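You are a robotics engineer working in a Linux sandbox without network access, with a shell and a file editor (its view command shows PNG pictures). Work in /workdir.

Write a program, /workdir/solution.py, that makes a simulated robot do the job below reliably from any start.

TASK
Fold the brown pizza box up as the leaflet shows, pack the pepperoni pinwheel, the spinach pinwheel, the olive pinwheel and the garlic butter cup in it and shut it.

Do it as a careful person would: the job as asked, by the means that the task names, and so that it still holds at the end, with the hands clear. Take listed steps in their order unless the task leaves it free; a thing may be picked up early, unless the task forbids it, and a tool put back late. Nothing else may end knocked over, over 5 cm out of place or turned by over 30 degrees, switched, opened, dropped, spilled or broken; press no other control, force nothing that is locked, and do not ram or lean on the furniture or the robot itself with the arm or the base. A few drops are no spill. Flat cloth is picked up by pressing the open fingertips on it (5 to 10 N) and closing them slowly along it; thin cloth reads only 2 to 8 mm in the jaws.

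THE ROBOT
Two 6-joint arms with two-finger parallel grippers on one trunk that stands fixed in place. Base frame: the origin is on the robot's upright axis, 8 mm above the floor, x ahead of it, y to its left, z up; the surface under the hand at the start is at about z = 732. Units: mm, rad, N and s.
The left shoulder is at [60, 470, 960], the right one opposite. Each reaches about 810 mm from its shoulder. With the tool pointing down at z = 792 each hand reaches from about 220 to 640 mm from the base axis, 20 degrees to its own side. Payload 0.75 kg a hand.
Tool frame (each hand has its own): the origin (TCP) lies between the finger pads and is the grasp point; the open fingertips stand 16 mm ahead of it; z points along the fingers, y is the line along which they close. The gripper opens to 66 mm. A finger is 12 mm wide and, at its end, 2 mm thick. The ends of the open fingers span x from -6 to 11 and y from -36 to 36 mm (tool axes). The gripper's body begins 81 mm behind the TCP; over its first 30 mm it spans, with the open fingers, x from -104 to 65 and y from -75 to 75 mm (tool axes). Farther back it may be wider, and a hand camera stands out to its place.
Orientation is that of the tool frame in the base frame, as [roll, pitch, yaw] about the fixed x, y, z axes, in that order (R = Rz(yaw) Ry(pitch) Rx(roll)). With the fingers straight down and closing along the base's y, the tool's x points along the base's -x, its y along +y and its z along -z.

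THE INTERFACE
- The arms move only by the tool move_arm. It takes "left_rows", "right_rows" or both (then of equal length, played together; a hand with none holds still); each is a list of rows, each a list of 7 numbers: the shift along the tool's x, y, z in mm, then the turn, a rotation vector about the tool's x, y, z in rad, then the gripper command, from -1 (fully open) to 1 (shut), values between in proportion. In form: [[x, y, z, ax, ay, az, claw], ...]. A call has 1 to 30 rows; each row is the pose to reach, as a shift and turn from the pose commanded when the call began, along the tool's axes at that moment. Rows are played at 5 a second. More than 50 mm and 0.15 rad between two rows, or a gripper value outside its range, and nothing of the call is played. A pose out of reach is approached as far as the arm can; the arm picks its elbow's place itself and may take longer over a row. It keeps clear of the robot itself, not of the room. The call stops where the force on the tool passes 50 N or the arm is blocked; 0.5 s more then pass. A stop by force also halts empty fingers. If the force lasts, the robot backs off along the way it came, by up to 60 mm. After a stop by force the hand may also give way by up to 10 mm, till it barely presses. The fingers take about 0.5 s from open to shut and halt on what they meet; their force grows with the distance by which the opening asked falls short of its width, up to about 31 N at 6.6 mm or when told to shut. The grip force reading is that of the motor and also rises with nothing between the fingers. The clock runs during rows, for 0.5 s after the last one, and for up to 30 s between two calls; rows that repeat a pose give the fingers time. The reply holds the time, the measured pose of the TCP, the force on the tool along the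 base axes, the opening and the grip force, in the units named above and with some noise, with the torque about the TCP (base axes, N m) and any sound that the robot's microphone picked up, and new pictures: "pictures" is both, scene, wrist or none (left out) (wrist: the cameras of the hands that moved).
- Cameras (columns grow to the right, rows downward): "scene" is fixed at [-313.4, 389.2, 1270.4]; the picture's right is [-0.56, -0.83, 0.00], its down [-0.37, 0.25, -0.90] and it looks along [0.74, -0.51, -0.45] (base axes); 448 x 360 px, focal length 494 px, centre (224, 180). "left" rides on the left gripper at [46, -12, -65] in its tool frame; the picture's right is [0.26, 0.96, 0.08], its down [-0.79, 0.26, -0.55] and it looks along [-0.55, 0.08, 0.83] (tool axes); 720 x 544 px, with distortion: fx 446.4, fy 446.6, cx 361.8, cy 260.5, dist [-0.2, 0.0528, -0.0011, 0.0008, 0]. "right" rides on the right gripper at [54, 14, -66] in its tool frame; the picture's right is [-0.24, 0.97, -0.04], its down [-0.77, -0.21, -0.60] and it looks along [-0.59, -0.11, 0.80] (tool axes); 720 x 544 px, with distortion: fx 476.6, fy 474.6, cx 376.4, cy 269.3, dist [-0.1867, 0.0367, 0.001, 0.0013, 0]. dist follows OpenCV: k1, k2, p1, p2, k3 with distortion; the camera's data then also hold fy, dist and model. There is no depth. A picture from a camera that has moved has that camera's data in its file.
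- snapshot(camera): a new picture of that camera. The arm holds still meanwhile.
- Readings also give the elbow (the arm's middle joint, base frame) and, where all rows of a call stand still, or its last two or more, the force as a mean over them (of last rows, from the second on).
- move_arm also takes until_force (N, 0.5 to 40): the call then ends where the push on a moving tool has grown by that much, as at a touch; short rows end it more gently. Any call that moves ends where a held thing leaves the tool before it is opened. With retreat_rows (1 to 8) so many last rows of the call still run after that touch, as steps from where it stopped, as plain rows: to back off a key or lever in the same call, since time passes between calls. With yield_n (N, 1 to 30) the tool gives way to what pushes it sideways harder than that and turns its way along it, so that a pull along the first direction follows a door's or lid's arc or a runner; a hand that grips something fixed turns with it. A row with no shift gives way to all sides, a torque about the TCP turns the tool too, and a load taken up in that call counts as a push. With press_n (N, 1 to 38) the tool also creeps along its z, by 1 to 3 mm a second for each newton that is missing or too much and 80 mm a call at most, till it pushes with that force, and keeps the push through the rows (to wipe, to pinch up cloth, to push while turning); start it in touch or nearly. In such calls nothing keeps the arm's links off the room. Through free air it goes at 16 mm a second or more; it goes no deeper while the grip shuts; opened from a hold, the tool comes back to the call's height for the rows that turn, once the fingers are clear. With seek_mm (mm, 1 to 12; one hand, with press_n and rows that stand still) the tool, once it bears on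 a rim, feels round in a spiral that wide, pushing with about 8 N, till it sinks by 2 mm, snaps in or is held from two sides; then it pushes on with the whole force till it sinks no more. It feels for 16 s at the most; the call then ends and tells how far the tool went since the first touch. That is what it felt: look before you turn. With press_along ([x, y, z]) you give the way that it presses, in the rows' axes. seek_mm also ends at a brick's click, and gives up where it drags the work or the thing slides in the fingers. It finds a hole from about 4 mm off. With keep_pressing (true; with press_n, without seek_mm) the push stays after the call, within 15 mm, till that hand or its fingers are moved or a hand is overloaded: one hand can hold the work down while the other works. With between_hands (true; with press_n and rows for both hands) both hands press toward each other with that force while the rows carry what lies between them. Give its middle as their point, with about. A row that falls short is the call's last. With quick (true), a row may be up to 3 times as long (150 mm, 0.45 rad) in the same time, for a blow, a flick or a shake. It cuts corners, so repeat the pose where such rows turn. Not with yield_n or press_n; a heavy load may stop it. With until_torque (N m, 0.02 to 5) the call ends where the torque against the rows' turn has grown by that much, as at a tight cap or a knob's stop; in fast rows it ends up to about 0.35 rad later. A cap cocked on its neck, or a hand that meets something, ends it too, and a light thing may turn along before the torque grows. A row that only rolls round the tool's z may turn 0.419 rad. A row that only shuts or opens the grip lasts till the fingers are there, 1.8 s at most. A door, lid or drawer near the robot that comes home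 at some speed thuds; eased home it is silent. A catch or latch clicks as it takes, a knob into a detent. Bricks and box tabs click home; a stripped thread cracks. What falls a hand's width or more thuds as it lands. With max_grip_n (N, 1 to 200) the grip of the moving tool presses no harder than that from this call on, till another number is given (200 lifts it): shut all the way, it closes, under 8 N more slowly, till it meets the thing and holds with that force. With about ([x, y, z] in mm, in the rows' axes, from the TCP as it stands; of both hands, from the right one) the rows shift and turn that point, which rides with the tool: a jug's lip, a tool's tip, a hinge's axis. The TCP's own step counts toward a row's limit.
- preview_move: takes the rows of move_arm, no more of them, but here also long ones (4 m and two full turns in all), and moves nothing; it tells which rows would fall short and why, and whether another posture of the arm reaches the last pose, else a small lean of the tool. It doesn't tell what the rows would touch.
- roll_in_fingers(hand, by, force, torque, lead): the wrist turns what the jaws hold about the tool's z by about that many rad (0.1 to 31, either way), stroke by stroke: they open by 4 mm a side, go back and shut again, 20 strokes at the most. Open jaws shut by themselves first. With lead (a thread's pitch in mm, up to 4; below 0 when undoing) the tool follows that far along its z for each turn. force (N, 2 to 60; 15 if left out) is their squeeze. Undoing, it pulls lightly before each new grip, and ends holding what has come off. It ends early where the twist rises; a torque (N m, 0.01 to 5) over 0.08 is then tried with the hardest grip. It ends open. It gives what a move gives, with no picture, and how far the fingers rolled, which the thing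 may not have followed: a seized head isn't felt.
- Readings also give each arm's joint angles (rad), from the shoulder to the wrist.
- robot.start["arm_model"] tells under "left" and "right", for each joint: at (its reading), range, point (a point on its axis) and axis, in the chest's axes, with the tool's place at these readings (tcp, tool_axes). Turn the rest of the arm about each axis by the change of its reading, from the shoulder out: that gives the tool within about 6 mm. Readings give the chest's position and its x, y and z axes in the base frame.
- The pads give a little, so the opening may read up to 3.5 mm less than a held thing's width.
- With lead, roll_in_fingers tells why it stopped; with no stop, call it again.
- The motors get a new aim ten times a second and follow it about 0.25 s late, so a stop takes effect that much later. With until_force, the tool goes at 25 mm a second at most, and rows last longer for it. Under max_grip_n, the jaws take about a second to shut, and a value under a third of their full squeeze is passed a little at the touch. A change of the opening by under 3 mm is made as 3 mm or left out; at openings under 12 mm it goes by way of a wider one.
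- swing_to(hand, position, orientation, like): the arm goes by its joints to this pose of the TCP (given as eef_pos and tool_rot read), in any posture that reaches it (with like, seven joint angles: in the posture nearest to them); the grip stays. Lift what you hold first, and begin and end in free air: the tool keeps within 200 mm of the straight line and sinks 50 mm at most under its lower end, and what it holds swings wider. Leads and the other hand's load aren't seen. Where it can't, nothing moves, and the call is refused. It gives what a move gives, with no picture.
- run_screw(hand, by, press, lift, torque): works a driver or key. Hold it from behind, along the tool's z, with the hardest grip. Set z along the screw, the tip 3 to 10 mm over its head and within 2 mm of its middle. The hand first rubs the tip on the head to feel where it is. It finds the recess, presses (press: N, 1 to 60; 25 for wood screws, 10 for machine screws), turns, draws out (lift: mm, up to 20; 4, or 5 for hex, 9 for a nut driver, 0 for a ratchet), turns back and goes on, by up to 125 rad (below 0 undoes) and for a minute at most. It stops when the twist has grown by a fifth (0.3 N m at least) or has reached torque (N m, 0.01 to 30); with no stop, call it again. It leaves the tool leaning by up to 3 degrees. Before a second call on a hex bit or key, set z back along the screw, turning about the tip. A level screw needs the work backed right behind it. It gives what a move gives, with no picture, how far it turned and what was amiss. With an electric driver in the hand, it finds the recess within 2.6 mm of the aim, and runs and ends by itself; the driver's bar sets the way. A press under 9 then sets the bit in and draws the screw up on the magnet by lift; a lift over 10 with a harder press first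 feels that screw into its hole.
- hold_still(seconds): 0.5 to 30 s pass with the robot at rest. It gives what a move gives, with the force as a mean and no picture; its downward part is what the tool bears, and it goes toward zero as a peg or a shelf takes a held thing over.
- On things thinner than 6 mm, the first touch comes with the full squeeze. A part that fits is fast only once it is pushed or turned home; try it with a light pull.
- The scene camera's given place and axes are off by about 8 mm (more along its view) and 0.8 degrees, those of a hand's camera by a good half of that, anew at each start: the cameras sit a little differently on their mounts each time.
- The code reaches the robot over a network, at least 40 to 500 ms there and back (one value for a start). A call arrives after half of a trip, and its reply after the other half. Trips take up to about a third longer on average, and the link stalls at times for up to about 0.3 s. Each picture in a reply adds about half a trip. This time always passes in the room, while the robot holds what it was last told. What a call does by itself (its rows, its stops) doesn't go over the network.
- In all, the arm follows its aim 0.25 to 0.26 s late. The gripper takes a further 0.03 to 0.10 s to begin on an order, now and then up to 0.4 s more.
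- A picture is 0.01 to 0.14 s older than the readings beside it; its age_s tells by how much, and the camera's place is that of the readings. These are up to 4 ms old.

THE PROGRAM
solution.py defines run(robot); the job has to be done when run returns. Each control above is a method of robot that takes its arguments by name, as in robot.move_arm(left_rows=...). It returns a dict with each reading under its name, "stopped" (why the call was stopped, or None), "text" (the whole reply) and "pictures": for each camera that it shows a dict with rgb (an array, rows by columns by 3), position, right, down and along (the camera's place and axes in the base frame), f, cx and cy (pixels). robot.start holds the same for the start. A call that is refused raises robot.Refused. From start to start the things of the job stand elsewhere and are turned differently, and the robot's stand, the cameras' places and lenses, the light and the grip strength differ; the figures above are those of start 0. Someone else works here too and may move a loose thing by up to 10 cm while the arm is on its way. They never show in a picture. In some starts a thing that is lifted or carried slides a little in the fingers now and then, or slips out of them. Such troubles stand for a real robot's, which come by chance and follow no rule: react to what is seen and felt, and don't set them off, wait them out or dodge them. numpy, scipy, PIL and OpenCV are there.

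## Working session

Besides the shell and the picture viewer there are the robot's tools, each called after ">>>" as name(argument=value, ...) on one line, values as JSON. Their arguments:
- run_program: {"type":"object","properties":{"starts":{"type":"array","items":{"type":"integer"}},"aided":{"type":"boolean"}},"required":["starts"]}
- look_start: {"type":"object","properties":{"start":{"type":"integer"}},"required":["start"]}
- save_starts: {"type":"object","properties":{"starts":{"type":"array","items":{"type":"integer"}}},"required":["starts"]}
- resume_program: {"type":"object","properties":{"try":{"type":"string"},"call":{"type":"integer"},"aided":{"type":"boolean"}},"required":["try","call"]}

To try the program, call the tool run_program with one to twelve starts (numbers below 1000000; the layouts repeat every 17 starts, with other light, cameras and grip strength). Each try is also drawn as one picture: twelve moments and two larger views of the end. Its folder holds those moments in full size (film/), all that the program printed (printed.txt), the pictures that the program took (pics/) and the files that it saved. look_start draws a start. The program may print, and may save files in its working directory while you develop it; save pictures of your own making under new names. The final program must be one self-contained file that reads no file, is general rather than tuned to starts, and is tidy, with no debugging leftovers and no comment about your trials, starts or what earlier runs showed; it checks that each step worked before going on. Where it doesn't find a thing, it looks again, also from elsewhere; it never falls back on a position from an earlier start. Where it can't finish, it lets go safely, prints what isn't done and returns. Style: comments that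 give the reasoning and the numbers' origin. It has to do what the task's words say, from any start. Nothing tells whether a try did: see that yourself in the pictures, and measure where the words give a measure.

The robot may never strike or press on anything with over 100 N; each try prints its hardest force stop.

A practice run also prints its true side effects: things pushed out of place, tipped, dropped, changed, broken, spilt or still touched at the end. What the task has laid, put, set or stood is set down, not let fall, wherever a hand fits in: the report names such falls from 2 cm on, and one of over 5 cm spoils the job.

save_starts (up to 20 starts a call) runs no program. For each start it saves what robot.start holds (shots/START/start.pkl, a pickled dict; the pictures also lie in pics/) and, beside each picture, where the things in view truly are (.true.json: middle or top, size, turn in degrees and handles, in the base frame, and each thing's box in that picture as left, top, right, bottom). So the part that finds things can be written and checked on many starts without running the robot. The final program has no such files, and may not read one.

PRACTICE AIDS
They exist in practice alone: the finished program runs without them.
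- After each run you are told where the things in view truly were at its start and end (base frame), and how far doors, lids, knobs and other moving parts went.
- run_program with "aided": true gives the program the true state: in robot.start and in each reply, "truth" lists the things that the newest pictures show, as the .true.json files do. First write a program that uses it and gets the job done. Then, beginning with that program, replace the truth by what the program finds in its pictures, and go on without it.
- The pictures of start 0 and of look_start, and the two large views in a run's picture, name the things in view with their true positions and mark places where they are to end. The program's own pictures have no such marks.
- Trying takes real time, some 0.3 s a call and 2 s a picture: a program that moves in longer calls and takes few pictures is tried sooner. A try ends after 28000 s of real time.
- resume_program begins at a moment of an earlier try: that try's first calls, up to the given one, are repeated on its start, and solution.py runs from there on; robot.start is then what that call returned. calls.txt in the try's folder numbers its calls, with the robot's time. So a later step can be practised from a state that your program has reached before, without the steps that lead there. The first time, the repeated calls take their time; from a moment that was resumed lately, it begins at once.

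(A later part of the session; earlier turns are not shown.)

```bash
cd /workdir && wc -l src/*.py && ls runs | tail -30
```

```text
   93 src/10_geom.py
  263 src/20_arm.py
  149 src/30_cam.py
  114 src/40_box.py
  166 src/50_see.py
   69 src/60_food.py
  139 src/70_job.py
  413 src/75_fold.py
  186 src/80_pack.py
   60 src/90_run.py
 1652 total
055_start121
055_start123
055_start131
055_start133
055_start7
056_start126
057_start126
058_start120
058_start121
058_start122
058_start126
058_start131
058_start132
059_start119
059_start123
059_start125
059_start127
059_start128
059_start129
059_start130
059_start134
059_start135
060_start128
061_start128
062_start128
063_start128
064_start128
065_start128
066_start128
067_start128
```

```bash
cd /workdir && cat src/10_geom.py src/20_arm.py src/30_cam.py
```

```text
import itertools
import re
from contextlib import suppress

import cv2
import numpy as np
from scipy.optimize import least_squares
from scipy.spatial.transform import Rotation

HANDS = ("left", "right")
X, Y, Z = np.eye(3)
LEVEL = X + Y  # as a factor, it drops the height


class Failed(Exception):
    """A step could not be finished; the text says which."""


# --------------------------------------------------------------------------- geometry

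def vec(*values):
    return np.array(values, float)


def unit(v):
    return v / (np.linalg.norm(v, axis=-1, keepdims=True) + 1e-12)


def dot(a, b):
    return (a * b).sum(-1)


def norm(v):
    return np.linalg.norm(v, axis=-1)


def sin(degrees):
    return np.sin(np.radians(degrees))


def cos(degrees):
    return np.cos(np.radians(degrees))


def rot(rotvec):
    return cv2.Rodrigues(np.asarray(rotvec, float))[0]


def turn(axis, degrees):
    return rot(np.asarray(axis, float) * np.radians(degrees))


def rotvec(matrix):
    return Rotation.from_matrix(matrix).as_rotvec()


def frame(axes=np.eye(3), origin=(0, 0, 0)):
    """A rigid pose as a 4 x 4 matrix."""
    pose = np.eye(4)
    pose[:3, :3], pose[:3, 3] = axes, origin
    return pose


def shift(by):
    return frame(origin=by)


def inverse(pose):
    return frame(pose[:3, :3].T, -pose[:3, :3].T @ pose[:3, 3])


def apply(pose, points):
    return np.asarray(points, float) @ pose[:3, :3].T + pose[:3, 3]


def nudge(change):
    """A small pose change from three shifts in mm and three turns in mrad."""
    return frame(rot(change[3:6] / 1000), change[:3])


def hinge(point, axis, degrees):
    """The turn about a line."""
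    axes = turn(axis, degrees)
    return frame(axes, point - axes @ point)


def pointing(along, camera_side):
    """Tool axes with the fingers along one direction and the camera toward another."""
    z = unit(np.asarray(along, float))
    y = unit(np.cross(z, camera_side))
    return np.column_stack([np.cross(y, z), y, z])


# --------------------------------------------------------------------------- arms

OPEN = 66.0
WRIST_TO_TOOL = 200
TIP = vec(3, 0, 16.2)  # middle of the shut fingertips in the tool frame


def tip_at(point, axes, side=0.0):
    """The tool pose that puts a fingertip, `side` mm along the tool's y, on a point."""
    return frame(axes, np.asarray(point, float) - axes @ (TIP + side * Y))


class Arm:
    """Kinematics of one arm, with the errors of its joints.

    Joint angles are always as the motors read them. `read_pose` is the pose that the robot
    would report for them, `pose` the true one, which differs by the joints' zero offsets.
    """

    JOINTS = [0, 1, 3, 4, 5, 6]  # the third of the seven readings is a dummy
    # A joint stops short of its command by sag * load + direction * (drag + load_drag * |load|),
    # in rad, with the load of gravity in N m. Fitted to free moves; the rest is about 1 mm.
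    SAG = vec(0, 3.2, 1.6, 12, 2.5, 0) / 1000
    DRAG = vec(2.8, 9, 5.3, 1.9, 4, 2) / 1000
    LOAD_DRAG = vec(0, 1.4, 0.5, 2.2, 0, 0) / 1000
    STIFFNESS = vec(150, 195, 300, 50, 120, 30)  # N m / rad, from pressing on the table

    def __init__(self, name, start):
        model, chest = start["arm_model"][name], np.array(start["chest position"])
        self.name, self.side = name, 1 if name == "left" else -1
        self.zero = np.array(model["at"])[self.JOINTS]
        self.limits = np.array(model["range"])[self.JOINTS] + [0.08, -0.08]
        self.limits[2, 0] = 0.3  # the elbow is straight at 0.2 rad
        self.points = np.array(model["point"])[self.JOINTS] + chest
        self.axes = unit(np.array(model["axis"])[self.JOINTS])
        self.tool = frame(rot(rotvec(np.array(model["tool_axes"]).T)), model["tcp"] + chest)
        self.offsets = np.zeros(6)
        self.read(start)
        self.command = self.read_pose(self.q)  # the pose that the robot was last told
        self.aim = self.q.copy()  # where the joints are meant to be
        self.heading = np.zeros(6)  # which way each joint went last, -1 to 1
        self.push = np.zeros(3)  # the force that the tool is meant to exert
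        self.opening = OPEN

    def read(self, reply):
        read = frame(Rotation.from_euler("xyz", reply[self.name + "_tool_rot"]).as_matrix(),
                     reply[self.name + "_eef_pos"])
        # The pose is reported more finely than the angles, so these are refined from it.
        angles = np.array(reply[self.name + "_joint angles"])[self.JOINTS]
        self.q = self._solve(read, angles, limited=False)[0]
        self.gap = reply[self.name + "_finger_gap"]

    def _chain(self, q):
        """The tool's pose, and each joint's point and axis."""
        axes, origin, points, directions = np.eye(3), np.zeros(3), [], []
        for point, axis, angle in zip(self.points, self.axes, q - self.zero):
            points.append(axes @ point + origin)
            directions.append(axes @ axis)
            axes = axes @ rot(axis * angle)
            origin = points[-1] - axes @ point
        return frame(axes, origin) @ self.tool, np.array(points), np.array(directions)

    def read_pose(self, q):
        return self._chain(q)[0]

    def pose(self, q=None):
        return self.read_pose((self.q if q is None else q) + self.offsets)

    @property
    def lag(self):
        """From where the fingertips are to where they are meant to be."""
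        return apply(self.pose(self.aim), TIP) - apply(self.pose(), TIP)

    def _solve(self, target, q, limited=True):
        lever = WRIST_TO_TOOL  # weighs turns against shifts
        for _ in range(40):
            pose, points, axes = self._chain(q)
            error = np.r_[target[:3, 3] - pose[:3, 3], lever * rotvec(target[:3, :3] @ pose[:3, :3].T)]
            if np.linalg.norm(error) < 0.05:
                break
            jacobian = np.vstack([np.cross(axes, pose[:3, 3] - points).T, lever * axes.T])
            step = np.linalg.solve(jacobian.T @ jacobian + 30 * np.eye(6), jacobian.T @ error)
            q = q + step / max(1, np.abs(step).max() / 0.4)
            if limited:
                q = np.clip(q, *self.limits.T)
        return q, np.linalg.norm(error)

    def solve(self, target, near=None):
        """Joint angles for a true pose, and by how many mm they miss it."""
        if near is not None:
            q, miss = self._solve(target, near + self.offsets)
            return q - self.offsets, miss
        for roll in (0, 2, -2):
            q, miss = self.solve(target, vec(0.7, 0.4, 1.2, 0, 1.2, roll))
            if miss < 0.1:
                break
        return q, miss

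    def reaches(self, pose):
        return self.solve(pose)[1] < 0.1

    def lead(self, q, heading, push):
        """How far the command has to lie beyond q to get there and exert this force."""
        pose, points, axes = self._chain(q)
        # Upper arm, forearm and hand: the last joint that bears each, its kg and its middle.
        links = ((1, 0.8, 0.4 * points[1] + 0.6 * points[2]), (2, 0.75, 0.4 * points[2] + 0.6 * points[4]),
                 (5, 0.95, apply(pose, (15, 0, -125))))
        load = sum(9.81e-3 * mass * np.cross(axes, middle - points)[:, 2] * (np.arange(6) <= last)
                   for last, mass, middle in links)
        torque = np.cross(axes, apply(pose, TIP) - points) @ push / 1000
        return self.SAG * load + heading * (self.DRAG + self.LOAD_DRAG * np.abs(load)) + torque / self.STIFFNESS


class Way:
    """A way for one arm from where it is meant to be, as steps of joint angles, opening and force."""

    def __init__(self, arm):
        self.arm = arm
        self.steps = [np.r_[arm.aim, arm.opening, arm.push]]

    def _add(self, angles, opening, push):
        before = self.steps[-1][6:]
        after = np.r_[before[0] if opening is None else opening, before[1:] if push is None else push]
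        self.steps += list(np.hstack([angles, np.linspace(before, after, len(angles) + 1)[1:]]))
        return self

    def _reach(self, pose, near):
        q, miss = self.arm.solve(pose, near)
        if miss > 3:
            raise Failed(f"the {self.arm.name} hand cannot reach {pose[:3, 3].round()}")
        return q

    def line(self, pose, speed=100, opening=None, push=None):
        """Straight to a true pose at so many mm/s; a turn counts by what it moves at 120 mm."""
        q = self.steps[-1][:6]
        begin = self.arm.pose(q)
        move, spin = pose[:3, 3] - begin[:3, 3], rotvec(begin[:3, :3].T @ pose[:3, :3])
        count = int(max(np.linalg.norm(move), 120 * np.linalg.norm(spin)) * ROWS_PER_S / speed) + 1
        angles = []
        for part in np.arange(1, count + 1) / count:
            q = self._reach(frame(begin[:3, :3] @ rot(spin * part), begin[:3, 3] + move * part), q)
            angles.append(q)
        return self._add(angles, opening, push)

    def through(self, poses, push=None):
        """One row for each true pose, so that two hands can keep in step."""
        angles = [self.steps[-1][:6]]
        for pose in poses:
            angles.append(self._reach(pose, angles[-1]))
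        return self._add(angles[1:], None, push)

    def swing(self, pose, opening=None):
        """By the joints to a true pose; for free air, where the wrist may have to unwind."""
        begin, end = self.steps[-1][:6], self._reach(pose, None)
        count = int(np.abs(end - begin).max() / 0.1) + 1
        return self._add(np.linspace(begin, end, count + 1)[1:], opening, np.zeros(3))

    def stay(self, rows=2, opening=None, push=None):
        return self._add([self.steps[-1][:6]] * rows, opening, push)

    def by(self, move, speed=100, opening=None, push=None):
        return self.line(shift(move) @ self.end, speed, opening, push)

    @property
    def end(self):
        return self.arm.pose(self.steps[-1][:6])


ROWS_PER_S, ROWS_PER_CALL = 5, 30


class Rig:
    """Plays ways on the robot and keeps the arms' readings."""

    def __init__(self, robot):
        self.robot = robot
        self.arms = {name: Arm(name, robot.start) for name in HANDS}
        self.reply = robot.start
        self.heard = ""

    def _call(self, control, **arguments):
        """Makes one call. Where the robot stopped since it thinks a held thing gone, this gives that row."""
        try:
            self.reply = control(**arguments)
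        except self.robot.Refused as refusal:
            raise Failed(f"a move was refused: {refusal}") from None
        self.heard += self.reply["text"]
        for arm in self.arms.values():
            arm.read(self.reply)
        stop = self.reply["stopped"] or ""
        if "left the tool" in stop:
            return int((re.findall(r"row (\d+)", stop) or [1])[0])
        if stop or "out of reach" in self.reply["text"]:
            raise Failed(stop or "a pose was out of reach")
        return None

    def _set_commands(self):
        """Rows count from a command that is never reported and that any stop changes, for both arms.

        A short absolute move makes it known again.
        """
        for _ in range(3):
            if not any([self._call(self.robot.swing_to, hand=arm.name, position=arm.command[:3, 3].tolist(),
                                   orientation=Rotation.from_matrix(arm.command[:3, :3]).as_euler("xyz").tolist(),
                                   like=np.insert(arm.q, 2, 0).tolist()) for arm in self.arms.values()]):
                return
        raise Failed("the arms keep stopping")

    def anchor(self):
        """Begins afresh from where the arms are, without any push."""
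        for arm in self.arms.values():
            arm.command = shift(3 * Z) @ arm.read_pose(arm.q)
        self._set_commands()
        for arm in self.arms.values():
            arm.aim, arm.push = arm.q.copy(), np.zeros(3)

    @staticmethod
    def _commands(way, length):
        """The commands, as joint angles and opening, that make the arm follow a way."""
        arm, steps = way.arm, way.steps + way.steps[-1:] * (length - len(way.steps))
        commands = [np.r_[arm._solve(arm.command, arm.aim, limited=False)[0], arm.opening]]
        for before, step in zip(steps, steps[1:]):
            arm.heading = np.clip(arm.heading + (step - before)[:6] / 0.002, -1, 1)
            commands.append(np.r_[step[:6] + arm.lead(step[:6], arm.heading, step[7:]), step[6]])
        arm.aim, arm.opening, arm.push = steps[-1][:6], steps[-1][6], steps[-1][7:]
        return np.array(commands)

    def play(self, *ways, is_lost=lambda: False, **options):
        """Plays one way, or one for each arm together."""
        length = max(len(way.steps) for way in ways)
        commands = {way.arm: self._commands(way, length) for way in ways}
        rows = {arm: [] for arm in commands}
        for index in range(1, length):
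            jumps = [inverse(arm.read_pose(c[index - 1, :6])) @ arm.read_pose(c[index, :6])
                     for arm, c in commands.items()]
            # A row may be 50 mm and 0.15 rad long.
            parts = 1 + int(max(max(np.linalg.norm(jump[:3, 3]) / 45, np.linalg.norm(rotvec(jump[:3, :3])) / 0.14)
                                for jump in jumps))
            for arm, c in commands.items():
                rows[arm] += [(arm.read_pose(row[:6]), np.clip(row[6], 0, OPEN))
                              for row in np.linspace(c[index - 1], c[index], parts + 1)[1:]]
        while rows[ways[0].arm]:
            call = {}
            for arm in rows:
                back = inverse(arm.command)
                call[arm.name + "_rows"] = [
                    np.r_[(back @ pose)[:3, 3], rotvec((back @ pose)[:3, :3]), 1 - 2 * opening / OPEN].tolist()
                    for pose, opening in rows[arm][:ROWS_PER_CALL]]
            stopped_at = self._call(self.robot.move_arm, **call, **options)
            for arm in rows:
                played, rows[arm] = rows[arm][:stopped_at or ROWS_PER_CALL], rows[arm][stopped_at or ROWS_PER_CALL:]
                arm.command = played[-1][0]
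            if stopped_at and is_lost():
                self.anchor()
                return
            if stopped_at:
                self._set_commands()

    def wait(self, seconds):
        if self._call(self.robot.hold_still, seconds=seconds):
            self._set_commands()


# --------------------------------------------------------------------------- cameras

BUSY = 0.05


def sample(image, pixels, outside=0):
    if not pixels.size:
        return np.zeros(pixels.shape[:-1] + image.shape[2:])
    return cv2.remap(image, np.asarray(pixels, np.float32).reshape(len(pixels), -1, 2), None, cv2.INTER_LINEAR,
                     borderValue=outside).reshape(pixels.shape[:-1] + image.shape[2:])


def peak(profiles):
    """For each row of odd length: the place of its maximum from the middle, to a fraction, and its height."""
    rows, index = np.arange(len(profiles)), profiles[:, 1:-1].argmax(1) + 1
    before, top, after = (profiles[rows, index + k] for k in (-1, 0, 1))
    fraction = np.clip(0.5 * (before - after) / (before - 2 * top + after - 1e-9), -1, 1)
    return index + fraction - profiles.shape[1] // 2, top


def reported_pose(picture):
    axes = np.column_stack([picture["right"], picture["down"], picture["along"]])
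    return frame(rot(rotvec(axes)), picture["position"])


class View:
    """One picture with its lens and the camera's pose."""

    def __init__(self, picture):
        self.rgb = cv2.GaussianBlur(picture["rgb"].astype(np.float32), (0, 0), 0.8)
        self.focal = vec(picture["f"], picture.get("fy", picture["f"]))
        self.centre = vec(picture["cx"], picture["cy"])
        self.dist = np.array(picture.get("dist", np.zeros(5)), float)
        self.pose = reported_pose(picture)
        logs = np.log(self.rgb + 8)
        self.warmth = logs[..., 0] - logs[..., 2]
        redness = logs[..., 0] - 0.75 * logs[..., 1] - 0.25 * logs[..., 2]
        self.tints = np.dstack([redness / 0.125, self.warmth / 0.27])
        self.light = logs.mean(2)
        self.busy = cv2.GaussianBlur(np.hypot(*np.gradient(self.light)), (0, 0), 2)
        # The robot is dark and grey; what it hides tells nothing. Thin dark lines are shadows.
        dark = (self.rgb.max(2) < np.where(self.warmth < 0.25, 70, 45)).astype(np.float32)
        self.dark = cv2.dilate(cv2.erode(dark, np.ones((9, 9))), np.ones((15, 15)))
        self.blind = self.dark.copy()

    def project(self, points, pose=None):
        local = apply(inverse(self.pose if pose is None else pose), points)
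        x, y = (local[..., k] / np.maximum(local[..., 2], 1) for k in (0, 1))
        k1, k2, p1, p2 = self.dist[:4]
        r2 = np.minimum(x * x + y * y, 2.5)  # the lens model holds no farther out
        gain = 1 + k1 * r2 + k2 * r2 * r2
        bent = np.stack([x * gain + 2 * p1 * x * y + p2 * (r2 + 2 * x * x),
                         y * gain + 2 * p2 * x * y + p1 * (r2 + 2 * y * y)], -1)
        return np.clip(bent * self.focal + self.centre, -5000, 5000)

    def at(self, image, points):
        """A picture's values where points show in it; NaN where they do not."""
        pixels = self.project(points)
        values = sample(image, pixels)
        values[sample(self.blind, pixels, 1) > 0] = np.nan
        return values

    def across(self, points, tangents, pose=None):
        """The pixels of points on edges, and the unit normals of those edges in the picture."""
        pixels = self.project(points, pose)
        along = unit(self.project(points + 0.2 * tangents, pose) - pixels)
        return pixels, np.column_stack([along[:, 1], -along[:, 0]])


def finger_outline(side, gap):
    """Points and tangents on the three edges that outline a fingertip for its camera (tool frame).

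    The corners and slopes were fitted to pictures of the fingers from many camera mounts.
    """
    near, far = vec(8, gap / 2 + 0.15, 16.2), vec(-2, gap / 2 + 0.15, 16.2)
    edges = ((far + 36 * vec(-0.34, 0.09, -1), far, 14), (far, near, 8),
             (near + 2 * Y, near + 2 * Y + 30 * vec(0.22, 0.41, -1), 14))
    points = np.vstack([a + (b - a) * np.linspace(0.1, 0.9, count)[:, None] for a, b, count in edges])
    tangents = np.vstack([np.tile(unit(b - a), (count, 1)) for a, b, count in edges])
    return points * (1, side, 1), tangents * (1, side, 1) * side


def finger_hull(side, gap, step=10):
    """The four corners of a finger's cross-section, every so many mm from its tip (tool frame)."""
    return np.array([(x, side * (gap / 2 + y), TIP[2] - back) for back in range(0, 61, step)
                     for x in (-2 - 0.34 * back - 0.5 * max(0, back - 40), 8 + 0.22 * back)
                     for y in (0.09 * back, 2 + 0.41 * back)])


class HandCamera:
    """A hand's camera and how it sits on the tool."""

    def __init__(self, rig, arm):
        self.rig, self.arm = rig, arm
        self.reported_mount = inverse(arm.read_pose(arm.q)) @ reported_pose(rig.reply["pictures"][arm.name])
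        self.mount = self.reported_mount

    def view(self, picture):
        view = View(picture)
        view.camera, view.gap = self, self.arm.gap
        view.q = self.arm._solve(view.pose @ inverse(self.reported_mount), self.arm.q, limited=False)[0]
        self.place(view)
        return view

    def place(self, view):
        """Gives a view the true pose of its camera and masks the fingers in it."""
        view.pose = self.arm.pose(view.q) @ self.mount
        view.blind[:] = 0
        for side in (1, -1):
            corners = view.project(finger_hull(side, view.gap), self.mount).astype(np.int32)
            for first in range(0, len(corners) - 4, 4):
                cv2.fillConvexPoly(view.blind, cv2.convexHull(corners[first:first + 8]), 1)
        view.blind = np.maximum(cv2.dilate(view.blind, np.ones((11, 11))), view.dark)

    def look(self):
        return self.view(self.rig.robot.snapshot(camera=self.arm.name)["pictures"][self.arm.name])

    def vantage(self, target, roll=0, short=200, height=480):
        """The tool pose that looks at a point with the wrist so many mm short of it and above it."""
        shoulder = self.arm.points[0] * LEVEL
        out = (target - shoulder) * LEVEL
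        wrist = shoulder + unit(out) * np.clip(min(norm(out), 640) - short, 230, 520) + (target[2] + height) * Z
        wrist[0] = min(wrist[0], 470)  # short of the leaflet
        eye = wrist
        for _ in range(6):
            along = unit(target - eye)
            axes = pointing(along, (shoulder - wrist) * LEVEL - 300 * Z) @ pointing(self.mount[:3, 2], X).T
            axes = turn(along, roll) @ axes
            pose = frame(axes, wrist + WRIST_TO_TOOL * axes[:, 2])
            eye = apply(pose, self.mount[:3, 3])
        return pose

    def finger_edges(self, view):
        """Where the fingertips' outlines are in a picture: points, their pixels and the edges' normals."""
        found = []
        for side in (1, -1):
            points, tangents = finger_outline(side, view.gap)
            pixels, normals = view.across(points, tangents, self.mount)
            # The reported mount is off by up to 10 mm, which is 50 px at the fingertips.
            moved = pixels + np.mgrid[-56:57:2, -56:57:2].reshape(2, -1).T[:, None]
            contrast = sample(view.light, moved + 4 * normals) - sample(view.light, moved - 4 * normals)
            pixels = moved[np.clip(contrast, -0.5, 0.5).sum(1).argmax()]
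            profiles = sample(view.rgb.max(2), pixels[:, None] + normals[:, None] * np.arange(-12, 13)[:, None])
            offset, height = peak(profiles[:, 2:] - profiles[:, :-2])
            clear = height > 15
            found.append((points[clear], (pixels + normals * offset[:, None])[clear], normals[clear]))
        return [np.vstack(part) for part in zip(*found)]
```

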